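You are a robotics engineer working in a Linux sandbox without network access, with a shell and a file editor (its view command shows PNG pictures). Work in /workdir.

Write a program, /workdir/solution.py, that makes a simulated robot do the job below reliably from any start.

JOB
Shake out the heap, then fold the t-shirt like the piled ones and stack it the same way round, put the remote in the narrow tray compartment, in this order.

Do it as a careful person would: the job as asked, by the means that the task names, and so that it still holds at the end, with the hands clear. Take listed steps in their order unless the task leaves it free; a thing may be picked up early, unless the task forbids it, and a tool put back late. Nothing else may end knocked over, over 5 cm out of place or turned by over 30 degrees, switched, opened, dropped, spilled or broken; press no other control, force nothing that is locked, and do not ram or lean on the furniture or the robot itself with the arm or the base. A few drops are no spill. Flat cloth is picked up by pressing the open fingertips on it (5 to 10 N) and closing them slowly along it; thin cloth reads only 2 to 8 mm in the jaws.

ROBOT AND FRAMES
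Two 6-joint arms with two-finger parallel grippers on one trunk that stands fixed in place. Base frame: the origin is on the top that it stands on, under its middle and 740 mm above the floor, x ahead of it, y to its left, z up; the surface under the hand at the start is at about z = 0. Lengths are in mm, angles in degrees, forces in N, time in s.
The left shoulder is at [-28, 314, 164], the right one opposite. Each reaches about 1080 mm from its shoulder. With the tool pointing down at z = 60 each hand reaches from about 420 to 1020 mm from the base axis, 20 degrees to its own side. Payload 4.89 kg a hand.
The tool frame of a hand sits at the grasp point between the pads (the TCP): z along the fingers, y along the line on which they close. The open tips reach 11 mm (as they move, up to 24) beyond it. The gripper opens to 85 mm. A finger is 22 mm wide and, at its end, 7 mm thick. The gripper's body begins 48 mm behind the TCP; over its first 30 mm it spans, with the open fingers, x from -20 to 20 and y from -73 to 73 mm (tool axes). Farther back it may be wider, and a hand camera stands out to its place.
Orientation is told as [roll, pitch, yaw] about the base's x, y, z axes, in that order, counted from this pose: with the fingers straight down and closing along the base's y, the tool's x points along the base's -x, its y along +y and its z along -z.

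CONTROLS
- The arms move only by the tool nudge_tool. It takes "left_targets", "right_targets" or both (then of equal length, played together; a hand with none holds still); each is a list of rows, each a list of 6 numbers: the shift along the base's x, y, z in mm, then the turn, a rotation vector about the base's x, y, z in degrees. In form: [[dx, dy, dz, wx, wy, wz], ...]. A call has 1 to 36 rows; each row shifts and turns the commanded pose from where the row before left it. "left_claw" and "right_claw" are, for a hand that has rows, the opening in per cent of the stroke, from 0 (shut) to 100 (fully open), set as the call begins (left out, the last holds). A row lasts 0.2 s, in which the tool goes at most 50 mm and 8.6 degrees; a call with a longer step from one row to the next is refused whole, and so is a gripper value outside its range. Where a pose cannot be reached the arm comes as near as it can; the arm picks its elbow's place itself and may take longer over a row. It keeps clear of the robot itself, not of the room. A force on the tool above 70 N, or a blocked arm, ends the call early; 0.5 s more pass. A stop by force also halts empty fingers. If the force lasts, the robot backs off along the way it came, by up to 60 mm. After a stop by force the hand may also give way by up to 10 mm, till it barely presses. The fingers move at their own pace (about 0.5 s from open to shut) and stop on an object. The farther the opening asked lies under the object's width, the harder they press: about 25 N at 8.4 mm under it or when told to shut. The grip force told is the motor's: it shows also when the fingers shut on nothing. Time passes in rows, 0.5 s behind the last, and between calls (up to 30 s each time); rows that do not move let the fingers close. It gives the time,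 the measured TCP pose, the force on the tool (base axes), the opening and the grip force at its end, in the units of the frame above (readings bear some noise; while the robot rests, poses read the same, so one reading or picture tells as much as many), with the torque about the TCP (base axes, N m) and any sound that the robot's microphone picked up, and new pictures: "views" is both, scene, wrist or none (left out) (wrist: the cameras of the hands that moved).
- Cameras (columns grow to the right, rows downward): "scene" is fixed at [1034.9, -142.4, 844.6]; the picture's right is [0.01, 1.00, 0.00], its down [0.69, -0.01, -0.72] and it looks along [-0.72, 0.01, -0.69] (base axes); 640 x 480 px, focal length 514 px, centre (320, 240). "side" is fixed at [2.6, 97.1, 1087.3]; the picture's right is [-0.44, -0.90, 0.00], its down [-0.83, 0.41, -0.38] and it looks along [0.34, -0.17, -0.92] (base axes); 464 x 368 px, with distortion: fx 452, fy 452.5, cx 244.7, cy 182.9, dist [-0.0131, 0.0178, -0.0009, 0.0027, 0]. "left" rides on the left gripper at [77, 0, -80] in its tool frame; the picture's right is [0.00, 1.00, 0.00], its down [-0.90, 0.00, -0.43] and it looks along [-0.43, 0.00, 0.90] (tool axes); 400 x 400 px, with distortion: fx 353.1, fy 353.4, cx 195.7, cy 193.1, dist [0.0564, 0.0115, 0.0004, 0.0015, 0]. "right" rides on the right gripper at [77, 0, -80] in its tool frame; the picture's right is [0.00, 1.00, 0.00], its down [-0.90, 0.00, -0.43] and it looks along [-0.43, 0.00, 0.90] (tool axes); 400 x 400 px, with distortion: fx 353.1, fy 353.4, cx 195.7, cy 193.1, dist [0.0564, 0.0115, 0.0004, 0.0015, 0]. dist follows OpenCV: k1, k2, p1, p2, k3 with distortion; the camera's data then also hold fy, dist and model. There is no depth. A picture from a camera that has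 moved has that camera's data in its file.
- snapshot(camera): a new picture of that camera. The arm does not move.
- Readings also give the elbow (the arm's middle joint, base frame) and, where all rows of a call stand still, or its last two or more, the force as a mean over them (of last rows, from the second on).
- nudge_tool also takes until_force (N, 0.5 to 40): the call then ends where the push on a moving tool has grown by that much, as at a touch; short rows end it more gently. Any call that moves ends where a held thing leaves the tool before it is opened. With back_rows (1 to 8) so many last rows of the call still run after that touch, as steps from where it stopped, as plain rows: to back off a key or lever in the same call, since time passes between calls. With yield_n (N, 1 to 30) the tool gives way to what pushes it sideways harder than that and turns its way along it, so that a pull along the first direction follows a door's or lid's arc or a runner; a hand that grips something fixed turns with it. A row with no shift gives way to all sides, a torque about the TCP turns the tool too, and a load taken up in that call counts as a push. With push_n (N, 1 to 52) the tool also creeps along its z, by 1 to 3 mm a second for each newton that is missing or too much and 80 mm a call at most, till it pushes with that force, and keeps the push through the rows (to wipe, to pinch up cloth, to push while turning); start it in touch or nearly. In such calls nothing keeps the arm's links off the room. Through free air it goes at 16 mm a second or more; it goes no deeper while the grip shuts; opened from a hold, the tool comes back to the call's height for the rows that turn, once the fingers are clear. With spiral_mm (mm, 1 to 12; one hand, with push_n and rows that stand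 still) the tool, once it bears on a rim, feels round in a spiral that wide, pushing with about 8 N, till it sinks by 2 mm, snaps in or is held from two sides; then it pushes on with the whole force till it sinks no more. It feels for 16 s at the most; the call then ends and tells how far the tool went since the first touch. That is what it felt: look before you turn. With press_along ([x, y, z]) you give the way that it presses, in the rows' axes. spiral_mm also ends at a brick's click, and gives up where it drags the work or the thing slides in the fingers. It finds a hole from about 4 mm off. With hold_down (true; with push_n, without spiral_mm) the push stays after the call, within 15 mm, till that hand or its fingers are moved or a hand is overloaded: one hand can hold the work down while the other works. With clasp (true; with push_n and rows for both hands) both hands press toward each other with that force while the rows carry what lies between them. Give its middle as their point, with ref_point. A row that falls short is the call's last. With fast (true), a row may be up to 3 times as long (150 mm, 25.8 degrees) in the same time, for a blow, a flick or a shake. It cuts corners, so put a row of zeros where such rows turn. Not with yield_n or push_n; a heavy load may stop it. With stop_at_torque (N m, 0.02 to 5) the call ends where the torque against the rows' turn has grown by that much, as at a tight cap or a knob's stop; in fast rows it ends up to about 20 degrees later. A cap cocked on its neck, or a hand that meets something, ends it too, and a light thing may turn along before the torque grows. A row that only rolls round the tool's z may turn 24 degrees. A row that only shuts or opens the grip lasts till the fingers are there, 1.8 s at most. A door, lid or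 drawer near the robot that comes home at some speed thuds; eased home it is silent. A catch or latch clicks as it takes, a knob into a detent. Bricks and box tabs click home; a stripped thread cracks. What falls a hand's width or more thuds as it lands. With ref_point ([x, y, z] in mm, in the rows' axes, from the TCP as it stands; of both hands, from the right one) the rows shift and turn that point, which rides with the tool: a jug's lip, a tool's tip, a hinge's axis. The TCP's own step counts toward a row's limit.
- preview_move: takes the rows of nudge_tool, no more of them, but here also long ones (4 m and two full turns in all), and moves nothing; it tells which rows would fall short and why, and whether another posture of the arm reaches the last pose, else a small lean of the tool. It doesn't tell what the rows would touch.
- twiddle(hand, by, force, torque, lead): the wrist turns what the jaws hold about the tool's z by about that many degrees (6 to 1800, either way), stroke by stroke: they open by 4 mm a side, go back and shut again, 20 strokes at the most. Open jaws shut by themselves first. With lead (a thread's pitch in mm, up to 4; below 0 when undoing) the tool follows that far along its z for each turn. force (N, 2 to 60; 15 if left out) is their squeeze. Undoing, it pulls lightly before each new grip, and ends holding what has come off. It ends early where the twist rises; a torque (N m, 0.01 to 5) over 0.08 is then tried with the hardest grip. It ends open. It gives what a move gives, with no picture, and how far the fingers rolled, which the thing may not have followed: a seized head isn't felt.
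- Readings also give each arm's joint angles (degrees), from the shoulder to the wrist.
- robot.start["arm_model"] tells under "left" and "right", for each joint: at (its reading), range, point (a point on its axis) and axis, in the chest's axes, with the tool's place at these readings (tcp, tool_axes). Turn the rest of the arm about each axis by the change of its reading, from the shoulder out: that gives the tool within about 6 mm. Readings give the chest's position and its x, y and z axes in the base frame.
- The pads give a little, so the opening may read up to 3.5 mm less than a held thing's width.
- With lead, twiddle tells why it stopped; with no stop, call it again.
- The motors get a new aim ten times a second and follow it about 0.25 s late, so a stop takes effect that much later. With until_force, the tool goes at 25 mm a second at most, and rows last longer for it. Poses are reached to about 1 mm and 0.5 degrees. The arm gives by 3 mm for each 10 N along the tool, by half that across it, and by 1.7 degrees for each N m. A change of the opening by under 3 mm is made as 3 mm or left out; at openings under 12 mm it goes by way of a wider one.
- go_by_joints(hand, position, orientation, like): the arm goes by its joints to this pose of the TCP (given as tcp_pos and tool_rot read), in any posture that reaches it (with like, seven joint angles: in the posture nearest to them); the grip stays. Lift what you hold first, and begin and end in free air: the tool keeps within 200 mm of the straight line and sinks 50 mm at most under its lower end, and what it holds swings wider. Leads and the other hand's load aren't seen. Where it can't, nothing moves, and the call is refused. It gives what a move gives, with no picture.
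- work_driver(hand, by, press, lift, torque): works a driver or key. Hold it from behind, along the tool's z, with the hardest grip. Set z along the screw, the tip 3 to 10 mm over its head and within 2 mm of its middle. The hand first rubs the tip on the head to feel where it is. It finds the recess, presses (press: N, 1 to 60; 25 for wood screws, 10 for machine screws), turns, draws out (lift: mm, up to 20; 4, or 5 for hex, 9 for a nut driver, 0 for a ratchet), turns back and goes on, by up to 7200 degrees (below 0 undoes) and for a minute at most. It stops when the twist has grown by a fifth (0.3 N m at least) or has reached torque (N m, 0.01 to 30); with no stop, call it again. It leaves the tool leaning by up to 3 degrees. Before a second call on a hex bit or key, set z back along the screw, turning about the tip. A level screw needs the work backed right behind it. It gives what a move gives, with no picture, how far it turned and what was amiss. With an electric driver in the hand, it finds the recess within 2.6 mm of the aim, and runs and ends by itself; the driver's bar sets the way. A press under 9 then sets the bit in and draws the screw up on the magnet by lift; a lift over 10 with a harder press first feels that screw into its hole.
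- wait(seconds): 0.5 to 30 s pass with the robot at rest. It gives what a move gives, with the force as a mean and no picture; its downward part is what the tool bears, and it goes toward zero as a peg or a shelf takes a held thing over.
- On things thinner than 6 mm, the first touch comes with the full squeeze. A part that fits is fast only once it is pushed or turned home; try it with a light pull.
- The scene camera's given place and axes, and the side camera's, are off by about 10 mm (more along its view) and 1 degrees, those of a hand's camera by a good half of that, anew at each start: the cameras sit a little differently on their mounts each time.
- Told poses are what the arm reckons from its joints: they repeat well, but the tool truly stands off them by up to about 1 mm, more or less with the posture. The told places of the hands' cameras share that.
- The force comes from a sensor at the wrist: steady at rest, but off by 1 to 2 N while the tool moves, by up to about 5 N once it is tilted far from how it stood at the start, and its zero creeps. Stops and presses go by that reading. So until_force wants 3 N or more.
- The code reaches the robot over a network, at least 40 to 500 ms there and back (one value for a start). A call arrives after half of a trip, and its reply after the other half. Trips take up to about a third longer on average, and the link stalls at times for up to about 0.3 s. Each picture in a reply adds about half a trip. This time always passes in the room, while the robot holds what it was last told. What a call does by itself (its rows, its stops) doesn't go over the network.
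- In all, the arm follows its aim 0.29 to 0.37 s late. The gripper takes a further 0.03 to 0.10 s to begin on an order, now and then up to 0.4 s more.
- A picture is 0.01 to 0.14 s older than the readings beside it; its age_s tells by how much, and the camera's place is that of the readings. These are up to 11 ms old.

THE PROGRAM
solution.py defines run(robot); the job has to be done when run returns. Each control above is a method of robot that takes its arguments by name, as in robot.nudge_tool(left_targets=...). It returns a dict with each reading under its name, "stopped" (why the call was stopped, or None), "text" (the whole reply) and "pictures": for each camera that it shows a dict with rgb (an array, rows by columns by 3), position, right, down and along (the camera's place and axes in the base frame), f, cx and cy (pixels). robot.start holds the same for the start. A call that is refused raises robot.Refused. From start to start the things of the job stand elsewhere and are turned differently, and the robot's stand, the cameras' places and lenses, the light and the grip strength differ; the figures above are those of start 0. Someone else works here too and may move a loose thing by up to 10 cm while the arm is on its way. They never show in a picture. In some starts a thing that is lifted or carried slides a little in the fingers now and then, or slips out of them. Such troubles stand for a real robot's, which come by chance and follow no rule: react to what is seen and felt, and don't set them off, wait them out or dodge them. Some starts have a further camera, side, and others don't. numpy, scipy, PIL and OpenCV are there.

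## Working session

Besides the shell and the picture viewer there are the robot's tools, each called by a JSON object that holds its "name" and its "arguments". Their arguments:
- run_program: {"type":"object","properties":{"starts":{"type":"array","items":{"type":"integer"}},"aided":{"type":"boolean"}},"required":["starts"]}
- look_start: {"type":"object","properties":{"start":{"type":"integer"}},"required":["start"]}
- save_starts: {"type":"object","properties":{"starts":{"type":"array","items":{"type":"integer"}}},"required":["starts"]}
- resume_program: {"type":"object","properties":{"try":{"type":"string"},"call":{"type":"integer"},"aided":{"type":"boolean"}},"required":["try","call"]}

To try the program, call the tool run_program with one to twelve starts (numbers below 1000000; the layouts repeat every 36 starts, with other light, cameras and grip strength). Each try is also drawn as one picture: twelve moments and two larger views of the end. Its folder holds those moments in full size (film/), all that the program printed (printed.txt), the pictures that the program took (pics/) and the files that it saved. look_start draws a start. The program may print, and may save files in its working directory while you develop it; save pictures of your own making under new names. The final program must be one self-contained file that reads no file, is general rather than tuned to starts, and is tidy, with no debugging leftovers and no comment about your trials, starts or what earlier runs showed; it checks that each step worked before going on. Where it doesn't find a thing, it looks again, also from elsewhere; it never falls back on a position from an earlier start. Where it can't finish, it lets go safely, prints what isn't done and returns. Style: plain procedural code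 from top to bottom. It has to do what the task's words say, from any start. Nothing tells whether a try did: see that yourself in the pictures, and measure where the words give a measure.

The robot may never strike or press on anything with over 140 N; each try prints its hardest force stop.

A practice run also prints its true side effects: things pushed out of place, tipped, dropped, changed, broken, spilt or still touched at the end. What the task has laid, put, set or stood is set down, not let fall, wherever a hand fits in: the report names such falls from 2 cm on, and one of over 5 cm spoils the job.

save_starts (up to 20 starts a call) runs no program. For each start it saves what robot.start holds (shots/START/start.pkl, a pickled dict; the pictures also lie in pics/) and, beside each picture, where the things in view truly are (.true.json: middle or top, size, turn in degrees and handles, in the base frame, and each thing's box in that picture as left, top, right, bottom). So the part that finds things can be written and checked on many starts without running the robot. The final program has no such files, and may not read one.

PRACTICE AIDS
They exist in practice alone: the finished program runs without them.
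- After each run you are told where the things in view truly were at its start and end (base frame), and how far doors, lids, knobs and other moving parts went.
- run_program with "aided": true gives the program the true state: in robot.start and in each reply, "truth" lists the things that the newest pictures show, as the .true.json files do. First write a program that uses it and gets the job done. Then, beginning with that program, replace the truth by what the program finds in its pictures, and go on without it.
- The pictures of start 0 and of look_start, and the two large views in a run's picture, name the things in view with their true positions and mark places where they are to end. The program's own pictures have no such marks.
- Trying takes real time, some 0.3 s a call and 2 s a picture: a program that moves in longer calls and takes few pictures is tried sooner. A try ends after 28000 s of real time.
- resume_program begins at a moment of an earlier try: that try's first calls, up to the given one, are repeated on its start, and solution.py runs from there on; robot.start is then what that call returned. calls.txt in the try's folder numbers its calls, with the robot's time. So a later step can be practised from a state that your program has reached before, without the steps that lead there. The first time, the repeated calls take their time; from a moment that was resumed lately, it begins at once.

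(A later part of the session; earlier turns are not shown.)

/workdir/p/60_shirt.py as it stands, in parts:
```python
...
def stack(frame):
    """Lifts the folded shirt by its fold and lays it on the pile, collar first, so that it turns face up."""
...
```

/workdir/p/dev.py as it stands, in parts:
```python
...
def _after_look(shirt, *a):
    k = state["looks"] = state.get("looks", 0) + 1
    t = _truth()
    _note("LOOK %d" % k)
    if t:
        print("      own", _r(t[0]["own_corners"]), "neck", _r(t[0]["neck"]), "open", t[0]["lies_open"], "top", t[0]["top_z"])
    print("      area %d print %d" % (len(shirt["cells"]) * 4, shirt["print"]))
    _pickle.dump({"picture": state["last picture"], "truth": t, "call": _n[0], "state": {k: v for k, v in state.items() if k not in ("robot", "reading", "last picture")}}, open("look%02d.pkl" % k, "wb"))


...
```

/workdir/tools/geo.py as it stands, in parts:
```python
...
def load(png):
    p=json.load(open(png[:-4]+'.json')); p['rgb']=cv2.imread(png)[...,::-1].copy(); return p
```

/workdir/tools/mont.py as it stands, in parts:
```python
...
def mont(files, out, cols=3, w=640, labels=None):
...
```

```bash
cd /workdir && cat p/30_hands.py p/40_eyes.py
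```

```text
# ---------------------------------------------------------------- the hands

PINCH_OPENING = 36.0
PARKED = {"left": pose_at((450, 470), 280, -20, (0, 0)), "right": pose_at((450, -480), 300, 40, (0, 0))}


def holds(hand):
    return state["shut"][hand] and opening(hand) > 1.0


def check_hold(hands):
    if not all(holds(hand) for hand in hands):
        raise Setback("the cloth slipped out of a hand")


def travel(goals, jaws=None, clear=125.0, then=None):
    """Takes empty hands up, across and down to their goals, and on to the poses in then.
    Where they would be in each other's way they go in turn, or by way of their parking places."""
    best = None
    for order in ("together", "left", "right", "around"):
        ways = {}
        for hand, goal in goals.items():
            here = pose_now(hand)
            risen = pose_at(here, max(clear, here[2]), here[3])
            over = pose_at(goal, max(clear, goal[2]), goal[3]) if goal[2] < clear else goal
            between = {"together": [], hand: [over], "around": [PARKED[hand]]}.get(order, [risen])
            ways[hand] = [risen] + between + [over, goal] + ([then[hand]] if then else [])
        paths = plan(ways, loose=True)
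        room = room_for(paths).min()
        if best is None or room > best[0] + 3:
            best = room, paths
        if room > 26:
            break
    return follow(best[1], jaws)


def pinch_options(hand, spot, closing, liked_yaw=None):
    """Poses that set the open fingertips on the table at the spot, closing along that bearing."""
    poses, costs = [], []
    yaw_now = pose_now(hand)[3]
    for twist in (0, -15, 15):
        side = heading(closing + twist + 90)
        for tilt in (0, -12, 12, -24, 24, -35, 35, -45, 45):
            height = 11 * abs(np.sin(np.radians(tilt))) - 1
            for turn in (-360, -180, 0, 180):
                yaw = (closing + 90) % 180 + twist + turn
                poses.append(pose_at(spot - 6 * np.sign(tilt) * side, height, yaw, side * tilt))
                turning = abs(yaw - yaw_now) / 180 if liked_yaw is None else ((yaw - liked_yaw) / 70) ** 2
                costs.append(tilt ** 2 / 300 + twist ** 2 / 100 + turning)
    return np.array(poses), np.array(costs)


def pinch_poses(spots):
    """The best poses, and their cost, for pinches at {hand: (spot, closing bearing[, liked yaw])}."""
    return best_poses({hand: pinch_options(hand, *spot) for hand, spot in spots.items()}, hover=40)


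def press_down(goals, force=7.0):
    """Lowers the hands until each presses with that force or is at its goal."""
    pending = dict(goals)
    for _ in goals:
        rows = max(1 + int(abs(pose_now(hand)[2] - goal[2]) / 3.2) for hand, goal in pending.items())
        paths = {hand: np.linspace(pose_now(hand), goal, rows + 1)[1:] for hand, goal in pending.items()}
        stopped = play(paths, until_force=force)["stopped"] or ""
        pending = {hand: goal for hand, goal in pending.items() if hand not in stopped}
        if not stopped or not pending:
            break


def pinch(spots, width=PINCH_OPENING):
    """Pinches cloth off the table and tells whether every hand got hold of it."""
    goals, _ = pinch_poses(spots)
    travel({hand: shifted(goal, z=40) for hand, goal in goals.items()}, dict.fromkeys(goals, width),
           then={hand: shifted(goal, z=11) for hand, goal in goals.items()})
    pending = goals
    for attempt in range(2):
        if attempt:
            play({hand: shifted(pose_now(hand), z=2)[None] for hand in pending}, dict.fromkeys(pending, width))
        press_down({hand: shifted(goal, z=-1 - attempt) for hand, goal in pending.items()})
        rest(pending, dict.fromkeys(pending, 0.0))
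        pending = {hand: goal for hand, goal in pending.items()
                   if not holds(hand) or state["reading"][hand + "_grip_force"] < 12}
        if not pending:
            break
    if all(holds(hand) for hand in goals):
        return True
    release(goals)
    return False


def release(hands, width=26.0, away=(0, 0)):
    """Opens the jaws and draws them out of the cloth, first toward away and then up."""
    rest(hands, dict.fromkeys(hands, width))
    away = np.array(away, float)
    poses = {hand: pose_now(hand) for hand in hands}
    move({hand: [shifted(pose, 0.7 * away, 14), pose_at(pose[:2] + away, pose[2] + 60, pose[3])]
          for hand, pose in poses.items()})


def hold_now():
    """How the two hands stand: their middle, the bearing and distance from right to left, their own yaws."""
    left, right = pose_now("left"), pose_now("right")
    angle = 90 + wrapped(bearing(left - right) - 90)
    yaws = {"left": left[3] - angle, "right": right[3] - angle}
    return (left + right)[:2] / 2, angle, np.linalg.norm((left - right)[:2]), yaws


def carry(stations, width=None, step=45.5):
    """Carries the cloth between the hands through stations (middle, height, bearing from right to left)."""
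    _, _, width_now, yaws = hold_now()
    move({hand: [pose_at(np.array(middle) + SIDE[hand] * heading(angle) * (width or width_now) / 2, z, yaws[hand] + angle)
                 for middle, z, angle in stations] for hand in HANDS}, step=step)
    check_hold(HANDS)


def pull_taut(most):
    """Draws the hands apart until the cloth pulls, by most at the most, and eases off again."""
    outward = {hand: SIDE[hand] * heading(hold_now()[1]) for hand in HANDS}
    steps = np.arange(4.0, most / 2 + 4, 4.0)
    play({hand: np.array([shifted(pose_now(hand), step * outward[hand]) for step in steps]) for hand in HANDS},
         until_force=3.0)
    play({hand: shifted(pose_now(hand), -6 * outward[hand])[None] for hand in HANDS})
    check_hold(HANDS)


def shake(hands):
    flicks = [(50, 50), (50, 50), (-20, -10), (-20, -10)] * 2 + [(0, 0)] * 2
    follow({hand: np.array([shifted(pose_now(hand), (dx, 0), dz) for dx, dz in flicks]) for hand in hands}, fast=True)
    check_hold(hands)


# ---------------------------------------------------------------- the cameras
# Pictures from the hand cameras are redrawn as maps of a level plane, rows along x and columns along y.

CELL = 2.0
GRID = np.stack(np.meshgrid(np.arange(-60, 700, CELL), np.arange(-760, 580, CELL), indexing="ij"), axis=-1)
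VIEW_HEIGHT = 585.0
WORK_VIEW = np.array([425.0, -165.0])
ALL_VIEWS = {"left": [(390, 260), (400, 60), (300, 360), (450, 420)],
             "right": [(440, -430), (425, -165), (300, -540), (450, 0)]}
PILE_TOP, REMOTE_TOP, TRAY_TOP = 46.0, 25.0, 24.0
REMOTE_SIZE, TRAY_SIZE = np.array([110.0, 40.0]), np.array([350.0, 235.0])
COMPARTMENT_SIZE, COMPARTMENT_OFFSET = np.array([70.0, 220.0]), 135.0


def take_picture(hand, xy, height=VIEW_HEIGHT, yaw=0.0):
    """A picture from above xy. The tool leans so that its camera looks straight down."""
    other = HANDS[hand == "left"]
    view = pose_at(np.array(xy) + 26 * heading(yaw), height - 127, yaw, 25 * heading(yaw))
    travel({hand: view, other: PARKED[other]}, {hand: 85.0})
    return dict(rest([hand], views="wrist")["pictures"][hand], hand=hand)


def camera_of(picture, mount=None):
    """The camera's place and axes, corrected for how it sits on its mount."""
    mount = state["mount"][picture["hand"]] if mount is None else mount
    axes = np.c_[picture["right"], picture["down"], picture["along"]]
    return picture["position"] + axes @ mount[:3], axes @ Rotation.from_rotvec(mount[3:], degrees=True).as_matrix()


def colours_at(picture, points, z):
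    """The picture's colours at an array of points on the level z; NaN where it does not show them."""
    place, axes = camera_of(picture)
    rays = (np.dstack([points, np.full(points.shape[:2], z)]) - place) @ axes
    x, y = np.moveaxis(np.clip(rays[..., :2] / np.maximum(rays[..., 2:], 1), -0.9, 0.9), -1, 0)
    k1, k2, p1, p2, k3 = picture.get("dist", np.zeros(5))
    square = x * x + y * y
    radial = 1 + square * (k1 + square * (k2 + square * k3))
    columns = picture["cx"] + picture["f"] * (x * radial + 2 * p1 * x * y + p2 * (square + 2 * x * x))
    rows = picture["cy"] + picture.get("fy", picture["f"]) * (y * radial + 2 * p2 * x * y + p1 * (square + 2 * y * y))
    rgb = cv2.GaussianBlur(np.asarray(picture["rgb"], np.float32), (3, 3), 0.7)
    return cv2.remap(rgb, columns.astype(np.float32), rows.astype(np.float32), cv2.INTER_LINEAR,
                     borderValue=(np.nan,) * 3)


def patches(mask, seeds, colours, least_area):
    """The filled patches of a mask that hold seeds, largest first, each with whether all of it is in view."""
    unseen = cv2.dilate(np.isnan(colours[..., 0]).astype(np.uint8), np.ones((5, 5))) > 0
    clean = cv2.morphologyEx(mask.astype(np.uint8), cv2.MORPH_OPEN, np.ones((2, 2)), anchor=(0, 0))
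    clean = np.roll(clean, (1, 1), axis=(0, 1)) & mask
    found = []
    for contour in sorted(cv2.findContours(clean, cv2.RETR_EXTERNAL, cv2.CHAIN_APPROX_NONE)[0], key=cv2.contourArea)[::-1]:
        if cv2.contourArea(contour) * CELL ** 2 < least_area:
            break
        patch = cv2.drawContours(np.zeros_like(clean), [contour], -1, 1, -1) > 0
        if seeds[patch].mean() > 0.25:
            found.append((patch, not unseen[patch].any()))
    return found


def cloth_patches(picture, z, allowed=True):
    """The patches of teal cloth, each with its white print and whether all of it is in view."""
    colours = colours_at(picture, GRID, z)
    red, green, blue = np.moveaxis(colours, -1, 0)
    teal = (green - red) / (green + red + 20) * (blue > 0.75 * green) * (blue < 1.4 * green) * allowed
    found = []
    for patch, whole in patches(teal > 0.14, teal > 0.24, colours, 2500):
        inner = cv2.erode(patch.astype(np.uint8), np.ones((5, 5))) > 0
        white = inner & (red > 2.2 * np.median(red[patch]) + 10) & (blue > 0.88 * red) & (teal < 0.14)
        found.append((patch, white, whole))
    return found


def remote_in(picture):
    """The cells of the yellow remote, if all of it shows."""
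    colours = colours_at(picture, GRID, REMOTE_TOP / 2)
    red, green, blue = np.moveaxis(colours, -1, 0)
    yellow = (1 - (blue + 3) / (red + 3)) * (green > 0.6 * red) * (red > 35)
    for patch, whole in patches(yellow > 0.55, yellow > 0.64, colours, 2500):
        hull = cv2.convexHull(np.argwhere(patch)[:, ::-1].astype(np.int32))
        cells = GRID[cv2.fillConvexPoly(np.zeros(patch.shape, np.uint8), hull, 1) > 0]
        if whole and np.abs(box_around(cells)[1] - REMOTE_SIZE - 5).max() < 18:
            return cells
    return None


def pile_in(picture, z=PILE_TOP):
    """The cells of the pile and of the largest blot of its print, if all of the pile shows."""
    for patch, white, whole in sorted(cloth_patches(picture, z), key=lambda found: -found[1].sum()):
        blots = cv2.morphologyEx(white.astype(np.uint8), cv2.MORPH_OPEN, cv2.getStructuringElement(cv2.MORPH_ELLIPSE, (17, 17)))
        count, labels, stats, _ = cv2.connectedComponentsWithStats(blots)
        if whole and count > 1 and patch.sum() > 0.75 * box_around(GRID[patch])[1].prod() / CELL ** 2:
            return GRID[patch], GRID[labels == 1 + stats[1:, cv2.CC_STAT_AREA].argmax()]
    return None


def search(hand, finder, name, first=None):
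    """Looks from one place after another until the finder has something; gives that and the picture."""
    for xy in ([] if first is None else [first]) + ALL_VIEWS[hand] * 2:
        picture = take_picture(hand, xy)
        found = finder(picture)
        if found is not None:
            return found, picture
    raise Setback("the %s is nowhere to be seen" % name)


def landmark_in(picture):
    """A well-defined point for each camera: the middle of the pile's print, or of the remote."""
    if picture["hand"] == "left":
        found = pile_in(picture)
        return None if found is None else np.r_[found[1].mean(0), PILE_TOP]
    cells = remote_in(picture)
    return None if cells is None else np.r_[cells.mean(0), REMOTE_TOP / 2]


def landmark_misfits(mount, sightings):
    """How far the places of one landmark in several pictures disagree, with the camera mounted so."""
    spots = []
    for picture, ray, z in sightings:
        place, axes = camera_of(picture, mount)
        spots.append(place[:2] + (axes @ ray)[:2] * (z - place[2]) / (axes @ ray)[2])
    return np.r_[(spots - np.mean(spots, axis=0)).ravel() / 0.7, mount / [4, 4, 4, 0.5, 0.5, 0.5]]


def calibrate(hand):
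    """Finds how the hand's camera sits on its mount, from views of one landmark from several sides."""
    views = [(570, -80, 30, 70), (570, 0, 40, -150), (570, 0, 40, 150), (570, 80, 30, -70), (410, 80, 10, 10), (400, 0, 10, 0)]
    for _ in range(3):
        mark, _ = search(hand, landmark_in, "pile" if hand == "left" else "remote")
        sightings = []
        for height, yaw, ahead, aside in views:
            xy = placed((ahead, -SIDE[hand] * aside), np.r_[mark[:2], -SIDE[hand] * yaw])
            try:
                picture = take_picture(hand, xy, height, -SIDE[hand] * yaw)
            except Setback:
                continue
            point = landmark_in(picture)
            if point is not None:
                place, axes = camera_of(picture)
                sightings.append((picture, (point - place) @ axes, point[2]))
        if len(sightings) >= 4:
            fit = least_squares(landmark_misfits, np.zeros(6), args=(sightings,))
            if np.abs(fit.fun).max() < 5:
                state["mount"][hand] = fit.x
                return


def rim_contrast(picture, frames):
    """For each frame, how much brighter it is just outside a tray lying there than on its rim."""
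    edge = np.linspace(-0.42, 0.42, 14)
    ring = np.vstack([np.c_[edge, np.full(14, side / 2)][:, ::order] for side in (-1, 1) for order in (-1, 1)])
    outward = np.trunc(2 * ring)
    inside, outside = (np.log(colours_at(picture, np.array([placed(ring * TRAY_SIZE + step * outward, frame) for frame in frames]),
                                         TRAY_TOP)[..., 0] + 8) for step in (-3, 3))
    return np.nan_to_num(outside - inside).mean(axis=1)


def find_tray():
    """Looks at the tray, and notes where it, its narrow compartment and the pile are.
    The pile's frame points from its collar to its fold; the print lies toward the fold."""
    known = state.get("pile")
    (_, blot), picture = search("left", pile_in, "pile", None if known is None else known[:2] + (85, 0))
    pile, size = box_around(pile_in(picture, PILE_TOP - 12)[0])
    pile[2] = wrapped(pile[2] + 180 * (local(blot.mean(0), pile)[0] < 0))
    tray = pile
    for reach, count in (((52, 24, 6), (27, 13, 9)), ((4, 4, 1.5), (9, 9, 7))):
        steps = np.stack(np.meshgrid(*map(np.linspace, -np.array(reach), reach, count)), axis=-1).reshape(-1, 3)
        frames = np.c_[placed(steps[:, :2], tray), tray[2] + steps[:, 2]]
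        tray = frames[rim_contrast(picture, frames).argmax()]
    free_end = -np.sign(local(pile[:2], tray)[0])
    state.update(tray=tray, compartment=np.r_[placed((free_end * COMPARTMENT_OFFSET, 0), tray), tray[2]])
    return pile, size, blot.mean(0)


def look_at_shirt(z=4.0):
    """The loose shirt from above: its cells, its outline, and the area of print that shows."""
    allowed = beyond_box(GRID, state["pile"], state["pile size"]) > 12
    views = [WORK_VIEW] + ALL_VIEWS["right"]
    shirt = None
    for _ in range(len(views)):
        picture = take_picture("right", views.pop(0))
        remote = remote_in(picture)
        if remote is not None:
            state["remote"] = box_around(remote)[0]
        shift = (GRID - camera_of(picture)[0][:2]) * PILE_TOP / VIEW_HEIGHT
        found = cloth_patches(picture, z, allowed & (beyond_box(GRID - shift, state["pile"], state["pile size"]) > 12))
        if found:
            patch, white, whole = found[0]
            rim = patch & (cv2.erode(patch.astype(np.uint8), np.ones((3, 3))) == 0)
            again = shirt is not None
            shirt = {"cells": GRID[patch], "outline": GRID[rim], "patch": patch, "print": white.sum() * CELL ** 2}
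            if whole or again:
                break
            middle = (shirt["cells"].min(0) + shirt["cells"].max(0)) / 2
            views.insert(0, np.clip(middle + (50, 0), (330, -520), (480, 0)))
    if shirt is None:
        raise Setback("the shirt is nowhere to be seen")
    return shirt
```

```bash
cd /workdir && cat p/50_shapes.py p/60_shirt.py
```

```text
# ---------------------------------------------------------------- the shirt's shape
# The shirt's frame has its origin in the middle of the hem and points to the collar.

HALF_WIDTH, LENGTH, SPAN = 157.0, 416.0, 464.0
SEAM = np.linspace((60, HALF_WIDTH), (225, HALF_WIDTH), 18)
SHOULDER = np.linspace((376, 122), (409, 58), 10)


def find_hem(shirt):
    """The frame in which the outline is most like a hem between two side seams, and how like (up to 1)."""
    coarse = cv2.resize(shirt["patch"].astype(np.float32), None, fx=0.5, fy=0.5, interpolation=cv2.INTER_AREA)
    offsets = np.stack(np.meshgrid(*[np.arange(-60, 61) * 2 * CELL] * 2, indexing="ij"), axis=-1)
    best = -1, None
    for angle in range(-180, 180, 4):
        u, v = np.moveaxis(local(offsets, np.array([0, 0, angle])), -1, 0)
        outside = np.where(u < 125, np.maximum(-u, np.abs(v) - HALF_WIDTH), np.inf)
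        inner, outer = np.abs(outside + 22) < 14, np.abs(outside - 22) < 14
        likeness = cv2.filter2D(coarse, -1, inner / inner.sum() - outer / outer.sum(), borderType=cv2.BORDER_CONSTANT)
        if likeness.max() > best[0]:
            row, column = np.unravel_index(likeness.argmax(), likeness.shape)
            best = likeness.max(), np.r_[GRID[2 * row, 2 * column], angle]
    return best[1], best[0]


def edge_misfits(frame, edges, outline):
    return outline.query(placed(edges, frame))[0]


def fit_body(shirt, frame, sides=(1, -1)):
    """Settles the frame on the side seams and shoulders of these sides; gives it and how far they are off."""
    edges = np.vstack([edge * (1, side) for side in sides for edge in (SEAM, SHOULDER)] + [SHOULDER[6:] * (1, -sides[0])])
    outline = cKDTree(shirt["outline"])
    fits = [least_squares(edge_misfits, np.r_[placed((shift, 0), frame), frame[2]], args=(edges, outline), loss="cauchy",
                          f_scale=4.0, x_scale=(1, 1, 0.25), diff_step=None, jac="3-point") for shift in (0, -25, -50)]
    fit = min(fits, key=lambda each: each.cost)
    return fit.x, np.percentile(fit.fun, 88)


def pinchable(shirt):
    """The cells of cloth where open fingers find bare table around them."""
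    cells = shirt["cells"]
    free = (cells[:, 0] < TABLE_FRONT - 17) & (cells[:, 0] > 135) & (cells[:, 1] > -660)
    free &= beyond_box(cells, state["tray"], TRAY_SIZE) > 18
    free &= beyond_box(cells, state["remote"], REMOTE_SIZE) > 18
    if not free.any():
        raise Setback("the shirt lies where it cannot be pinched")
    return cells[free]


def corner_spot(cells, worth):
    """A place to pinch, just inside the cell that is worth most."""
    return cells[np.linalg.norm(cells - cells[worth.argmax()], axis=1) < 25].mean(0)


def hem_spot(cells, frame, side):
    u, v = local(cells, frame).T
    return corner_spot(cells, side * v - u - 2 * np.maximum(0, u - 110))


def sleeve_spot(cells, frame, side):
    u, v = local(cells, frame).T
    return corner_spot(cells, side * v + 0.1 * u - 2 * np.maximum(0, np.abs(u - 320) - 70))


def sleeve_reach(shirt, frame, side):
    u, v = local(shirt["outline"], frame).T
    return np.max(side * v, where=np.abs(u - 320) < 90, initial=0)


def farthest_ends(cells):
    hull = cv2.convexHull(cells.astype(np.float32))[:, 0]
    lengths = np.linalg.norm(hull[:, None] - hull, axis=2)
    return hull[list(np.unravel_index(lengths.argmax(), lengths.shape))].astype(float)


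def ready_to_fold(shirt, tries):
    """The shirt's frame if it lies flat and face down with its collar away from the robot, else None.
    The more tries it has taken, the less is asked of it."""
    frame, likeness = find_hem(shirt)
    if likeness < 0.7 or shirt["print"] > 400 or abs(wrapped(frame[2])) > 25:
        return None
    frame, misfit = fit_body(shirt, frame)
    cells = pinchable(shirt)
    hem = max(local(hem_spot(cells, frame, side), frame)[0] for side in (1, -1))
    sleeve = min(sleeve_reach(shirt, frame, side) for side in (1, -1))
    if misfit < 9 + 2 * tries and hem < 55 + 8 * tries and sleeve > 190 - 12 * tries:
        return frame
    return None


def possible_holds(shirt):
    """Pairs of places by which two hands may open the shirt further. Each comes as the spots for the left
    and the right hand, what kind of hold it is, and how many more holds it is likely to need."""
    cells = pinchable(shirt)
    holds_found = []
    frame, likeness = find_hem(shirt)
    spread = len(shirt["cells"]) * CELL ** 2 / (2 * HALF_WIDTH * LENGTH)
    if likeness > 0.78 and spread > 0.45:
        flat = spread > 0.8
        front_up = shirt["print"] > 400
        for side in (1, -1):
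            hem = hem_spot(cells, frame, side)
            ends_face_down = (side > 0) != front_up
            holds_found.append((hem, hem_spot(cells, frame, -side), "hem", 0 if ends_face_down else 2 if flat else 0.5))
            if flat:
                sleeve = sleeve_spot(cells, frame, side)
                more = 1.5 - sleeve_reach(shirt, frame, side) / 460
                holds_found += [(hem, sleeve, "hem and sleeve", more), (sleeve, hem, "sleeve and hem", more + 0.1)]
        return holds_found

    ends = farthest_ends(cells)
    line = np.r_[ends[0], bearing(ends[1] - ends[0])]
    length = np.linalg.norm(ends[1] - ends[0])
    u, v = local(cells, line).T
    if length > 400 and np.abs(v).max() > 190:
        tip = corner_spot(cells, np.abs(v))
        end = corner_spot(cells, -u if local(tip, line)[0] < length / 2 else u)
        holds_found += [(end, tip, "hem and sleeve", 1), (tip, end, "sleeve and hem", 1.1)]
    if length > 435:
        first, last = corner_spot(cells, -u), corner_spot(cells, u)
        holds_found += [(first, last, "ends", 2), (last, first, "ends", 2)]
    return holds_found


# ---------------------------------------------------------------- shaking the shirt out

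MOST_HOLDS = 18
LAY_END = {"hem": (180.0, 0.0), "hem and sleeve": (205.0, -25.0), "sleeve and hem": (205.0, 25.0), "ends": (225.0, 0.0)}


def free_strip():
    """The y at which the remote ends and the y at which the tray begins."""
    return box_corners(state["remote"], REMOTE_SIZE)[:, 1].max(), box_corners(state["tray"], TRAY_SIZE)[:, 1].min()


def trail_down():
    """Lays the shirt that hangs from the right hand out in a line across the table."""
    yaw = pose_now("right")[3]
    end = (330, min(20, free_strip()[1] - 50))
    move({"right": [pose_at((275, -500), 490, yaw), pose_at((290, -290), 250, yaw), pose_at(end, 12, yaw)]})
    release(["right"])


def lift_and_trail(shirt):
    """Takes the shirt up by its outermost tip, shakes it and trails it out."""
    cells = pinchable(shirt)
    middle = shirt["cells"].mean(0)
    best = np.inf, None
    for angle in range(0, 360, 30):
        spot = corner_spot(cells, cells @ heading(angle))
        for turn in (0, -40, 40, 90):
            spots = {"right": (spot, bearing(spot - middle) + turn, 20.0)}
            cost = 2 * pinch_poses(spots)[1] + abs(turn) / 6 - np.linalg.norm(spot - middle) + 0.3 * spot[1]
            if cost < best[0]:
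                best = cost, spots
    if not pinch(best[1]):
        return
    here = pose_now("right")
    move({"right": [pose_at((here[:2] + middle) / 2, 220, here[3]), pose_at((400, -250), 520, here[3])]})
    shake(["right"])
    trail_down()


def choose_hold(shirt):
    """The two-handed hold that promises most and suits the arms, or None."""
    best = 60, None
    for left, right, kind, more in possible_holds(shirt):
        angle = 90 + wrapped(bearing(left - right) - 90)
        if abs(angle - 90) < 125 and np.linalg.norm(left - right) > 230:
            spots = {"left": (left, angle, angle - 90), "right": (right, angle, angle - 90)}
            cost = pinch_poses(spots)[1] + 20 * more + ((angle - 90) / 70) ** 2
            if cost < best[0]:
                best = cost, (spots, kind)
    return best[1]


def shake_and_lay(spots, kind):
    """Takes the shirt up in both hands, shakes it, and draws it flat over the table's front edge."""
    if not pinch(spots):
        return
    middle, angle, width, _ = hold_now()
    low, high = free_strip()
    end_x, shift = LAY_END[kind]
    y = max(high - 265, min((low + high) / 2, high - 245)) + shift
    y = min(y, high - width / 2 - 45)
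    aloft = np.array([470, y])
    carry([(0.8 * middle + 0.2 * aloft, 180, angle + (90 - angle) * 0.1),
           (0.3 * middle + 0.7 * aloft, 430, angle + (90 - angle) * 0.55), (aloft, 450, 90)], width - 12)
    pull_taut(50 if kind == "hem" else min(150, 560 - width))
    shake(HANDS)
    y = min(y, high - hold_now()[2] / 2 - 35)
    carry([((x, y), z, 90) for x, z in ((600, 405), (560, 305), (end_x + 200, 146), (end_x + 55, 22), (end_x, 7))])
    release(HANDS, 30.0, (-10, 0))


def shake_out():
    """Works the shirt open until it lies flat and face down. Gives the last look at it and its frame."""
    tries = 0
    while state["holds left"] > 0:
        shirt = look_at_shirt()
        low, high = free_strip()
        if high - low < SPAN + 10:
            park_remote()
            shirt = look_at_shirt()
        frame = ready_to_fold(shirt, max(0, tries - 1)) if state["shaken"] else None
        if frame is not None:
            return shirt, frame
        state["holds left"] -= 1
        hold = choose_hold(shirt)
        if hold is None:
            lift_and_trail(shirt)
        else:
            shake_and_lay(*hold)
            state["shaken"] = True
            tries += hold[1] == "hem" and shirt["print"] < 400 and hold[0]["left"][1] > 50
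    raise Setback("the shirt would not lie flat")


# ---------------------------------------------------------------- folding and stacking

def swing_over(ends, height):
    """Takes each hand on an arc to its end pose; height is the arc's height as a part of its radius."""
    ways = {}
    for hand, end in ends.items():
        here = pose_now(hand)
        radius = np.linalg.norm((end - here)[:2]) / 2
        ways[hand] = [pose_at(here[:2] + (end - here)[:2] * (1 - np.cos(angle)) / 2,
                              here[2] + (end - here)[2] * angle / np.pi + max(40, height * radius) * np.sin(angle), here[3])
                      for angle in np.radians([45, 80, 115, 150])] + [end]
    move(ways, step=36)
    check_hold(ends)


def fold_side(shirt, frame, side, sides_left):
    """Folds one side of the shirt, with its sleeve, over onto its back."""
    for attempt in range(3):
        if attempt:
            shirt = look_at_shirt()
            frame, _ = fit_body(shirt, frame, sides_left)
        cells = pinchable(shirt)
        spots = hem_spot(cells, frame, side), sleeve_spot(cells, frame, side)
        choices = [{"left": (spots[k], frame[2] + 90), "right": (spots[1 - k], frame[2] + 90)} for k in (0, 1)]
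        choice = min(choices, key=lambda each: pinch_poses(each)[1])
        if pinch(choice):
            break
    else:
        raise Setback("the side of the shirt could not be pinched")
    ends = {}
    for hand in HANDS:
        here = pose_now(hand)
        u, v = local(here[:2], frame)
        crease = state["fold size"][1] / 2 + np.interp(u, (10, 330), (-9, 4))
        ends[hand] = pose_at(placed((u, 2 * side * crease - v), frame), 11, here[3])
    swing_over(ends, 0.8)
    release(HANDS, 22.0, -side * 30 * heading(frame[2] + 90))


def strip_frame(shirt, frame):
    """The frame of the folded shirt, from its two long edges, with its origin at the collar's tips."""
    for _ in range(2):
        u, v = local(shirt["cells"], frame).T
        marks = np.linspace(u.min() + 45, u.max() - 55, 8)
        middles = [np.ptp(v[np.abs(u - mark) < 8]) / 2 + v[np.abs(u - mark) < 8].min() for mark in marks]
        slope, offset = np.polyfit(marks - u.max(), middles, 1)
        frame = np.r_[placed((u.max(), offset), frame), frame[2] + np.degrees(np.arctan(slope))]
    return frame


def end_spots(shirt, frame, inset):
    """Two places to pinch at the end opposite the collar, so far inside that end."""
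    u, v = local(shirt["cells"], frame).T
    spots = {}
    for hand in HANDS:
        aside = SIDE[hand] * (np.max(SIDE[hand] * v[u < u.min() + 60]) - 24)
        spots[hand] = placed((u[np.abs(v - aside) < 8].min() + inset, aside), frame)
    return spots


def pinch_end(frame, inset, width, z):
    """Pinches the folded shirt at the end opposite its collar. Gives its frame."""
    for _ in range(3):
        shirt = look_at_shirt(z)
        frame = strip_frame(shirt, frame)
        if np.ptp(local(shirt["outline"], frame)[:, 1]) > state["fold size"][1] + 45:
            raise Setback("a side of the shirt did not stay folded")
        spots = end_spots(shirt, frame, inset)
        if pinch({hand: (spots[hand], frame[2], frame[2] - SIDE[hand] * 90) for hand in HANDS}, width):
            return frame
    raise Setback("the end of the shirt could not be pinched")


def fold_across(frame):
    """Folds the hem end of the strip over toward the collar."""
    frame = pinch_end(frame, 13, PINCH_OPENING, 10.0)
    ends = {}
    for hand in HANDS:
        here = pose_now(hand)
        u, v = local(here[:2], frame)
        lean = placed((35, SIDE[hand] * 20), frame) - frame[:2]
        ends[hand] = pose_at(placed((-2 * (state["fold size"][0] + 10) - u, v), frame), 36, here[3], lean)
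    swing_over(ends, 0.8)
    release(HANDS, 22.0, 40 * heading(frame[2]))
    return frame


def stack(frame):
    """Lifts the folded shirt by its fold and lays it on the pile, collar first, so that it turns face up."""
    state["pile"], state["pile size"], state["print"] = find_tray()
    pile = state["pile"]
    frame = pinch_end(frame, 14, 46.0, 12.0)
    middle, angle, width, _ = hold_now()
    ahead = heading(frame[2])
    across_pile = pile[2] + 90 + wrapped(angle - frame[2] - 90)
    carry([(middle + 50 * ahead, 126, angle), (middle + 130 * ahead, 226, angle), (middle + 130 * ahead + (0, 30), 280, angle),
           (placed((20, -120), pile), 290, across_pile), (placed((-112, 0), pile), 276, across_pile)], width + 4)
    end = state["fold size"][0] / 2 - 26
    carry([(placed((u, 0), pile), z, across_pile) for u, z in ((-88, 221), (-8, 156), (end - 26, 91), (end, 56))], step=36)
    release(HANDS, 30.0, 8 * heading(pile[2]))


def fold_and_stack(shirt, frame):
    fold_side(shirt, frame, 1, (1, -1))
    shirt = look_at_shirt()
    frame, _ = fit_body(shirt, frame, (-1,))
    fold_side(shirt, frame, -1, (-1,))
    stack(fold_across(frame))
```

```bash
cd /workdir && cat p/70_remote.py p/80_run.py && ls runs | tail -30 && ls tools && cat tools/mont.py tools/last.sh
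```

```text
# ---------------------------------------------------------------- the remote

def find_remote():
    """Looks for the remote, then closer at it. Gives its frame."""
    cells, _ = search("right", remote_in, "remote", state["remote"][:2] + (30, 0) if "remote" in state else None)
    closer = remote_in(take_picture("right", cells.mean(0) + (10, 0), 390))
    state["remote"] = box_around(cells if closer is None else closer)[0]
    return state["remote"]


def holds_remote():
    return state["shut"]["right"] and abs(opening("right") - REMOTE_SIZE[1]) < 7


def set_remote_down():
    here = pose_now("right")
    press_down({"right": pose_at(here, 3, here[3], here[4:])}, 4.0)
    rest(["right"], {"right": REMOTE_SIZE[1] + 7})
    move({"right": [shifted(pose_now("right"), z=130)]})


def move_remote(goal):
    """Grips the remote by its sides, carries it low to the frame goal, and sets it down."""
    remote = find_remote()
    yaw = goal[2] + wrapped(remote[2] - goal[2], 180)
    grip = pose_at(remote, 10 + 4 * (beyond_box(remote[:2], state["tray"], TRAY_SIZE) < 0), yaw, (0, 0))
    travel({"right": shifted(grip, z=40)}, {"right": 62.0})
    press_down({"right": grip}, 6.0)
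    rest(["right"], {"right": 0.0}, rows=2)
    if not holds_remote():
        release(["right"], 62.0)
        return
    before = placed((-min(190, np.linalg.norm((goal - remote)[:2]) / 2), 0), goal)
    move({"right": [shifted(grip, z=36)] + [pose_at(xy, 46, goal[2], (0, 0)) for xy in (before, goal)]}, step=36)
    if not holds_remote():
        raise Setback("the remote slipped out of the hand")
    set_remote_down()


def park_remote():
    """Makes room for the shirt."""
    move_remote(np.array([430.0, -570.0, 90.0]))
    find_remote()


def remote_in_place():
    cells = remote_in(take_picture("left", state["compartment"][:2], 420))
    if cells is None:
        return False
    state["remote"] = box_around(cells)[0]
    return beyond_box(box_corners(state["remote"], REMOTE_SIZE), state["compartment"], COMPARTMENT_SIZE).max() < 3


def put_remote_away():
    for _ in range(4):
        find_tray()
        compartment = state["compartment"]
        goal = compartment[:2] + 4 * unit(compartment[:2] - state["tray"][:2])
        move_remote(np.r_[goal, (compartment[2] + 90) % 180])
        if remote_in_place():
            return
    raise Setback("the remote would not go into its compartment")


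# ---------------------------------------------------------------- the job

def let_go():
    """Lays down whatever the hands hold and takes them clear."""
    try:
        holding = [hand for hand in HANDS if holds(hand)]
        if holds_remote():
            set_remote_down()
        elif any(pose_now(hand)[2] > 70 for hand in holding):
            poses = {hand: pose_now(hand) for hand in holding}
            if len(holding) == 1:
                other = HANDS[holding[0] == "left"]
                travel({other: PARKED[other]})
            shift = (340, -170) - np.mean([pose[:2] for pose in poses.values()], axis=0)
            move({hand: [pose_at(pose[:2] + shift, z, pose[3]) for z in (max(pose[2], 300), 30)] for hand, pose in poses.items()})
    except Setback as setback:
        print("Could not lay the load down first:", setback)
    rest(HANDS, {hand: max(30.0, opening(hand) + 7) for hand in HANDS})
    play({hand: np.linspace(pose_now(hand), shifted(pose_now(hand), z=60 * (pose_now(hand)[2] < 200)), 3)[1:] for hand in HANDS})


def prepare():
    for hand in HANDS:
        calibrate(hand)
    find_remote()
    state["pile"], state["pile size"], state["print"] = find_tray()
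    state["fold size"] = np.array([224.0, 188.0])


def do_shirt():
    fold_and_stack(*shake_out())


def run(robot):
    state.update({"robot": robot, "reading": robot.start, "shut": dict.fromkeys(HANDS, False), "holds left": MOST_HOLDS,
                  "shaken": False, "mount": {hand: np.zeros(6) for hand in HANDS}})
    steps = [(prepare, "finding the things"), (do_shirt, "folding and stacking the shirt"),
             (put_remote_away, "putting the remote in the tray")]
    setbacks = 0
    while steps and setbacks < 8:
        try:
            steps[0][0]()
            steps.pop(0)
        except (Setback, robot.Refused) as setback:
            print("Setback in %s: %s" % (steps[0][1], setback))
            setbacks += 1
            let_go()
    try:
        travel(PARKED)
    except (Setback, robot.Refused) as setback:
        print("The hands stay where they are:", setback)
    print("Not done: " + ", ".join(name for _, name in steps) if steps else "Done.")
003_start0
004_start0
004_start1
004_start3
004_start4
005_start0
006_start0
007_start0
008_start0
009_start0
010_start0
011_start0
012_start0
013_start0
013_start1
013_start10
013_start11
013_start2
013_start3
013_start4
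013_start5
013_start6
013_start7
013_start8
013_start9
dry.py
geo.py
last.sh
mock.py
mont.py
ov.py
ws.py
ws2.py
import sys, numpy as np, cv2
def mont(files, out, cols=3, w=640, labels=None):
    ims=[]
    for i,f in enumerate(files):
        im=cv2.imread(f) if isinstance(f,str) else f
        if im is None: im=np.zeros((10,10,3),np.uint8)
        s=w/im.shape[1]; im=cv2.resize(im,None,fx=s,fy=s,interpolation=cv2.INTER_AREA if s<1 else cv2.INTER_CUBIC)
        t=labels[i] if labels else (f[-28:] if isinstance(f,str) else str(i))
        cv2.putText(im,t,(3,14),0,0.45,(0,0,0),3);cv2.putText(im,t,(3,14),0,0.45,(0,255,255),1)
        ims.append(im)
    h=max(i.shape[0] for i in ims); rows=(len(ims)+cols-1)//cols
    M=np.zeros((rows*h,cols*w,3),np.uint8)
    for k,im in enumerate(ims):
        M[k//cols*h:k//cols*h+im.shape[0],k%cols*w:k%cols*w+im.shape[1]]=im[:,:w]
    cv2.imwrite(out,M)
if __name__=='__main__':
    mont(sys.argv[4:],sys.argv[1],int(sys.argv[2]),int(sys.argv[3]))
#!/bin/bash
# last.sh [cols] [w] [pattern]
d=$(ls -d /workdir/runs/*/ | tail -1); cd $d/pics
python3 /workdir/tools/mont.py /workdir/viz/a.png ${1:-5} ${2:-400} $(ls *.png | grep -v '^000_' | grep -E "${3:-.}" | tail -20)
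```

```bash
cd /workdir && for s in 0 1 2 3 4 5 6 7 8 9 10 11; do echo "== $s"; grep -E "HOLD|area|body|strip|FOLD" runs/013_start$s/printed.txt | cut -c1-130 | tr '\n' ';' | sed 's/      / /g; s/array//g; s/; hem/ hem/g' | tr ';' '\n' | sed 's/  */ /g'; done | head -170
```

```text
== 0
 area 28968 print 0 hem (([ 344., -116., -124.]), 0.58) HOLD None
 area 56184 print 0 hem (([ 392., -132., -168.]), 0.81) HOLD None
 area 55232 print 0 hem (([ 392., -280., -180.]), 0.8) HOLD ('ends', [334, 15], [305, -441])
 area 102644 print 0 hem (([ 472., -108., -160.]), 0.81) HOLD ('hem', [284, 68], [503, -261])
 area 110368 print 1156 hem (([ 480., -136., 176.]), 1.0) HOLD ('hem', [481, 6], [464, -281])
 area 122296 print 0
 body [ 137.8 -110.9 -5.9] misfit 15.9 hem (([ 156., -128., -4.]), 0.97) HOLD ('hem', [171, 12], [159, -269])
 area 124392 print 0
 body [ 162.9 -132.5 3. ] misfit 8.7
 FOLD SIDE 1
 area 95508 print 0
 body [ 158.9 -105.1 -2.2] misfit 2.6
 FOLD SIDE -1
 area 63456 print 0
 strip [ 5.697e+02 -1.206e+02 -5.000e-01] size [406. 184.]
 area 37056 print 0
 strip [ 562.6 -122.5 -1.8] size [219. 187.]
== 1
 area 27728 print 0 hem (([ 352., -112., -124.]), 0.57) HOLD None
 area 49244 print 1112 hem (([ 376., -252., 176.]), 0.78) HOLD ('ends', [343, 33], [254, -398])
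 area 93652 print 0 hem (([ 484., -124., -156.]), 0.81) HOLD ('hem', [394, -7], [523, -284])
 area 105504 print 2820 hem (([ 488., -160., 172.]), 1.0) HOLD ('hem', [497, -20], [461, -291])
 area 122380 print 0
 body [ 119.5 -160.4 -4.4] misfit 14.4 hem (([ 152., -172., -4.]), 0.96) HOLD ('hem', [167, -46], [157, -314])
 area 121100 print 0
 body [ 147.3 -181. 3. ] misfit 8.3
 FOLD SIDE 1
 area 93852 print 0
 body [ 137.7 -170.9 1.1] misfit 2.6
 FOLD SIDE -1
 area 59692 print 0
 strip [ 563. -170.9 1.2] size [409. 165.]
 area 31908 print 0
 strip [ 554.1 -175.9 -0.6] size [213. 163.]
== 2
 area 28484 print 0 hem (([ 352., -116., -124.]), 0.58) HOLD None
 area 51888 print 1144 hem (([ 240., -244., -4.]), 0.75) HOLD ('ends', [338, 37], [248, -408])
 area 92220 print 0 hem (([ 472., -120., -152.]), 0.81) HOLD ('hem', [246, 48], [517, -271])
 area 108976 print 644 hem (([ 456., -176., -180.]), 1.0) HOLD ('hem', [447, -20], [454, -313])
 area 128936 print 0
 body [ 137.5 -157.9 -1.9] misfit 14.5 hem (([ 156., -164., -4.]), 0.97) HOLD ('hem', [172, -30], [162, -308])
 area 135056 print 0
 body [ 166. -163.6 2.7] misfit 6.3
 FOLD SIDE 1
 area 100728 print 0
 body [ 160.7 -159. 2.6] misfit 3.3
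 FOLD SIDE -1
 area 62792 print 0
 strip [ 576.5 -147.4 3.1] size [422. 166.]
 area 32904 print 0
 strip [ 563.2 -150.4 1.4] size [211. 168.]
== 3
 area 27452 print 0 hem (([ 264., -184., 40.]), 0.58) HOLD None
 area 60904 print 0 hem (([ 240., -200., -20.]), 0.77) HOLD ('ends', [329, 22], [296, -432])
 area 86816 print 0 hem (([ 432., -104., -156.]), 0.8) HOLD ('hem', [228, 77], [463, -263])
 area 98012 print 0 hem (([ 444., -132., -172.]), 1.0) HOLD ('hem', [412, 7], [459, -276])
 area 116844 print 0
 body [ 131.1 -184.2 6.6] misfit 23.3 hem (([ 152., -156., -4.]), 0.88) HOLD ('hem', [165, -20], [161, -288])
 area 123048 print 0
 body [ 156.7 -138.3 -0.8] misfit 19.2 hem (([ 180., -144., -4.]), 0.91) HOLD ('hem', [183, -24], [170, -273])
 area 127740 print 0
 body [ 170.9 -145.5 2.2] misfit 14.3
 FOLD SIDE 1
 area 98248 print 0
 body [ 169. -138.7 2.9] misfit 1.9
 FOLD SIDE -1
 area 61380 print 0
 strip [ 580.1 -121. 4.5] size [427. 169.]
 area 62552 print 0 hem (([ 420., -216., 96.]), 0.82) HOLD ('hem', [178, -207], [526, -198])
 area 99256 print 0 hem (([ 332., -340., 100.]), 0.88) HOLD ('hem', [184, -332], [476, -271])
== 4
 area 27472 print 0 hem (([ 436., -208., -140.]), 0.58) HOLD None
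 area 48228 print 0 hem (([ 212., -164., -24.]), 0.76) HOLD None
 area 85964 print 0 hem (([ 200., -296., 20.]), 0.86) HOLD ('hem', [204, -103], [258, -425])
 area 111564 print 0
 body [ 154.7 -258.4 36.4] misfit 41.4 hem (([ 180., -160., 4.]), 0.8) HOLD ('hem', [181, 65], [188, -291])
 area 110044 print 0 hem (([ 432., -248., 128.]), 0.8) HOLD ('sleeve and hem', [372, 76], [525, -138])
 area 127720 print 5672 hem (([ 320., -272., 84.]), 0.82) HOLD ('hem', [521, -200], [182, -236])
 area 114216 print 0 hem (([ 484., -160., 172.]), 1.0) HOLD ('sleeve and hem', [211, 108], [489, -10])
 area 134312 print 5632 hem (([ 296., -300., 76.]), 0.94) HOLD ('hem', [426, -327], [179, -254])
== 5
 area 28588 print 0 hem (([ 352., -112., -124.]), 0.58) HOLD None
 area 50800 print 0 hem (([ 376., -220., -176.]), 0.73) HOLD ('ends', [334, 42], [255, -403])
 area 96872 print 0 hem (([ 476., -128., -156.]), 0.81) HOLD ('hem', [386, -8], [514, -290])
 area 114396 print 4756 hem (([ 508., -212., 160.]), 0.99) HOLD ('hem', [525, -68], [454, -328])
 area 118620 print 0
 body [ 118.6 -150.1 -4.5] misfit 19.7 hem (([ 156., -164., -4.]), 0.92) HOLD ('hem', [169, -49], [161, -304])
 area 124824 print 0
 body [ 146.7 -148.1 -2.8] misfit 14.3 hem (([ 176., -156., -4.]), 0.92) HOLD ('hem', [184, -47], [171, -300])
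 area 126696 print 0
 body [ 158.7 -184. 9.2] misfit 7.2
 FOLD SIDE 1
 area 98988 print 0
 body [ 151.1 -158.9 2.2] misfit 5.0
 FOLD SIDE -1
 area 65564 print 0
 strip [ 575.1 -123.4 7.9] size [418. 198.]
 area 66980 print 0 hem (([ 412., -240., 96.]), 0.83) HOLD ('hem', [191, -220], [525, -219])
 area 104612 print 0 hem (([ 332., -8., -112.]), 0.94) HOLD ('hem', [451, -69], [192, 25])
== 6
 area 29004 print 0 hem (([ 344., -116., -124.]), 0.58) HOLD None
 area 59100 print 0 hem (([ 396., -132., -168.]), 0.82) HOLD ('hem', [366, 13], [397, -258])
 area 100196 print 4584 hem (([ 428., -92., -144.]), 0.8) HOLD ('hem', [309, -6], [496, -240])
 area 124852 print 0 hem (([ 520., -236., 160.]), 0.97) HOLD ('hem and sleeve', [525, -88], [307, -7])
 area 36972 print 0 hem (([ 420., -172., -180.]), 0.81) HOLD None
 area 64976 print 148 hem (([ 368., -224., 168.]), 0.83) HOLD ('hem', [344, 30], [316, -354])
 area 79656 print 0
 body [ 36.7 -298.5 23.6] misfit 98.6 hem (([ 128., -244., 4.]), 0.81) HOLD None
 area 51612 print 3316 hem (([ 232., -240., -12.]), 0.83) HOLD ('ends', [333, 30], [276, -405])
== 7
 area 28056 print 0 hem (([ 352., -116., -124.]), 0.58) HOLD None
 area 49760 print 0 hem (([ 248., -220., -12.]), 0.8) HOLD ('ends', [335, 31], [349, -404])
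 area 112892 print 4516 hem (([ 524., -176., -180.]), 1.0) HOLD ('hem', [502, -23], [518, -319])
 area 132704 print 0
 body [ 133.8 -168.1 -2. ] misfit 4.4
 FOLD SIDE 1
 area 96248 print 0
 body [ 130.2 -158.2 -2. ] misfit 3.0
 FOLD SIDE -1
 area 58536 print 0
 strip [ 543.8 -177. -2. ] size [405. 158.]
 area 31832 print 0
 strip [ 537.2 -181. -4. ] size [217. 161.]
== 8
 area 28092 print 0 hem (([ 348., -112., -124.]), 0.58) HOLD None
 area 51584 print 1072 hem (([ 384., -224., -180.]), 0.79) HOLD ('ends', [341, 27], [242, -399])
 area 98656 print 0 hem (([ 472., -124., -152.]), 0.81) HOLD ('hem', [385, -7], [517, -285])
 area 114956 print 3548 hem (([ 492., -172., 168.]), 1.0) HOLD ('hem', [508, -31], [453, -314])
 area 130068 print 0
 body [ 124.9 -178. 2.8] misfit 9.2 hem (([ 148., -172., 0.]), 1.0) HOLD ('hem', [166, -32], [159, -316])
 area 131308 print 0
 body [ 150.1 -171.3 1.6] misfit 9.5
 FOLD SIDE 1
 area 133076 print 0
 body [ 149.3 -170.3 2.6] misfit 5.4
 area 133016 print 0
 body [ 145.7 -159.7 1.2] misfit 6.3
 area 98044 print 0
 body [ 135.1 -145.9 -0.3] misfit 4.1
 FOLD SIDE -1
 area 55632 print 0
 strip [ 562. -132.3 3.5] size [414. 147.]
 area 29924 print 0
 strip [ 5.523e+02 -1.353e+02 5.000e-01] size [212. 158.]
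== 9
 area 26880 print 0 hem (([ 436., -208., -140.]), 0.57) HOLD None
 area 44028 print 0 hem (([ 228., -132., -24.]), 0.79) HOLD None
 area 79704 print 0 hem (([ 392., -260., -176.]), 0.82) HOLD ('hem', [330, 17], [391, -388])
 area 83532 print 2964 hem (([ 144., -172., 4.]), 0.82) HOLD ('hem', [155, 96], [164, -320])
 area 87596 print 4668 hem (([ 164., -184., 4.]), 0.82) HOLD ('hem', [180, 88], [180, -320])
 area 87316 print 2272 hem (([ 172., -176., 0.]), 0.73) HOLD ('ends', [187, 98], [411, -287])
 area 80700 print 0 hem (([ 412., -176., 156.]), 0.84) HOLD ('hem', [447, -22], [230, -364])
 area 100244 print 0 hem (([ 464., -96., -180.]), 1.0) HOLD ('hem', [450, 43], [452, -236])
== 10
 area 27092 print 0 hem (([ 436., -212., -140.]), 0.57) HOLD None
 area 42216 print 8 hem (([ 224., -140., -20.]), 0.76) HOLD None
 area 55388 print 0 hem (([ 240., -264., 8.]), 0.8) HOLD ('ends', [327, 23], [345, -409])
 area 71968 print 0
 body [ 57. -315.3 22.6] misfit 83.1 hem (([ 196., -248., 4.]), 0.81) HOLD ('hem', [226, 45], [212, -410])
 area 74192 print 0
 body [ 52.2 -314.6 24.3] misfit 108.9 hem (([ 156., -252., 4.]), 0.81) HOLD ('hem', [184, 39], [182, -413])
 area 77776 print 0
 body [ 82.5 -335.8 33.1] misfit 108.2 hem (([ 164., -256., 4.]), 0.81) HOLD ('hem', [187, 36], [184, -411])
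 area 78268 print 0
 body [ 65.5 -308.9 24.8] misfit 110.0 hem (([ 164., -252., 4.]), 0.81) HOLD ('hem', [188, 38], [179, -409])
 area 78508 print 0
 body [ 83.4 -324.4 31.5] misfit 106.9 hem (([ 168., -252., 4.]), 0.81) HOLD ('hem', [189, 35], [190, -409])
== 11
 area 27088 print 0 hem (([ 436., -212., -140.]), 0.57) HOLD None
```

```bash
cd /workdir && cat > tools/looks.py <<'E'
# looks.py out w run_dirs... : one row of rectified looks per run
import sys, pickle, glob, numpy as np, cv2
sys.path.insert(0,'/workdir/tools')
from mont import mont
src=''.join(open(f).read() for f in sorted(glob.glob('/workdir/p/[1-8]0_*.py')))
S={}; exec(src,S)
def rect(d,z=4,x0=60,x1=620,y0=-520,y1=160,s=1.0):
    S['state'].update(d['state'])
    g=np.stack(np.meshgrid(np.arange(x0,x1,s),np.arange(y0,y1,s),indexing='ij'),-1)
    im=np.nan_to_num(S['colours_at'](d['picture'],g,z))
    im=(255*(np.clip(im,0,255)/255)**0.75).astype(np.uint8)[...,::-1].copy()
    P=lambda p:(int((p[1]-y0)/s),int((p[0]-x0)/s))
    for t in d['truth'][:1]:
        if 'own_corners' in t:
            for i,c in enumerate(t['own_corners']): cv2.circle(im,P(c),7,[(0,0,255),(0,160,255),(255,0,255),(255,0,0)][i],-1)
            cv2.circle(im,P(t['neck']),7,(0,255,255),-1)
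    return im
if __name__=='__main__':
    out,w,cols=sys.argv[1],int(sys.argv[2]),int(sys.argv[3])
    ims=[];lab=[]
    for r in sys.argv[4:]:
        fs=sorted(glob.glob(r+'/look*.pkl')) if not r.endswith('.pkl') else [r]
        for f in fs:
            ims.append(rect(pickle.load(open(f,'rb'))));lab.append(f.split('runs/')[-1].replace('_start','s').replace('/look',' L').replace('.pkl',''))
        if not r.endswith('.pkl'):
            while len(ims)%cols: ims.append(np.zeros_like(ims[0]));lab.append('')
    mont(ims,out,cols,w,lab)
E
python3 tools/looks.py viz/a.png 330 6 runs/013_start0 runs/013_start1 runs/013_start2; python3 tools/looks.py viz/b.png 330 6 runs/013_start3 runs/013_start4 runs/013_start5;  python3 tools/looks.py viz/c.png 330 6 runs/013_start6 runs/013_start7 runs/013_start8; python3 tools/looks.py viz/d.png 330 6 runs/013_start9 runs/013_start10 runs/013_start11
```

```text
(no output)
```

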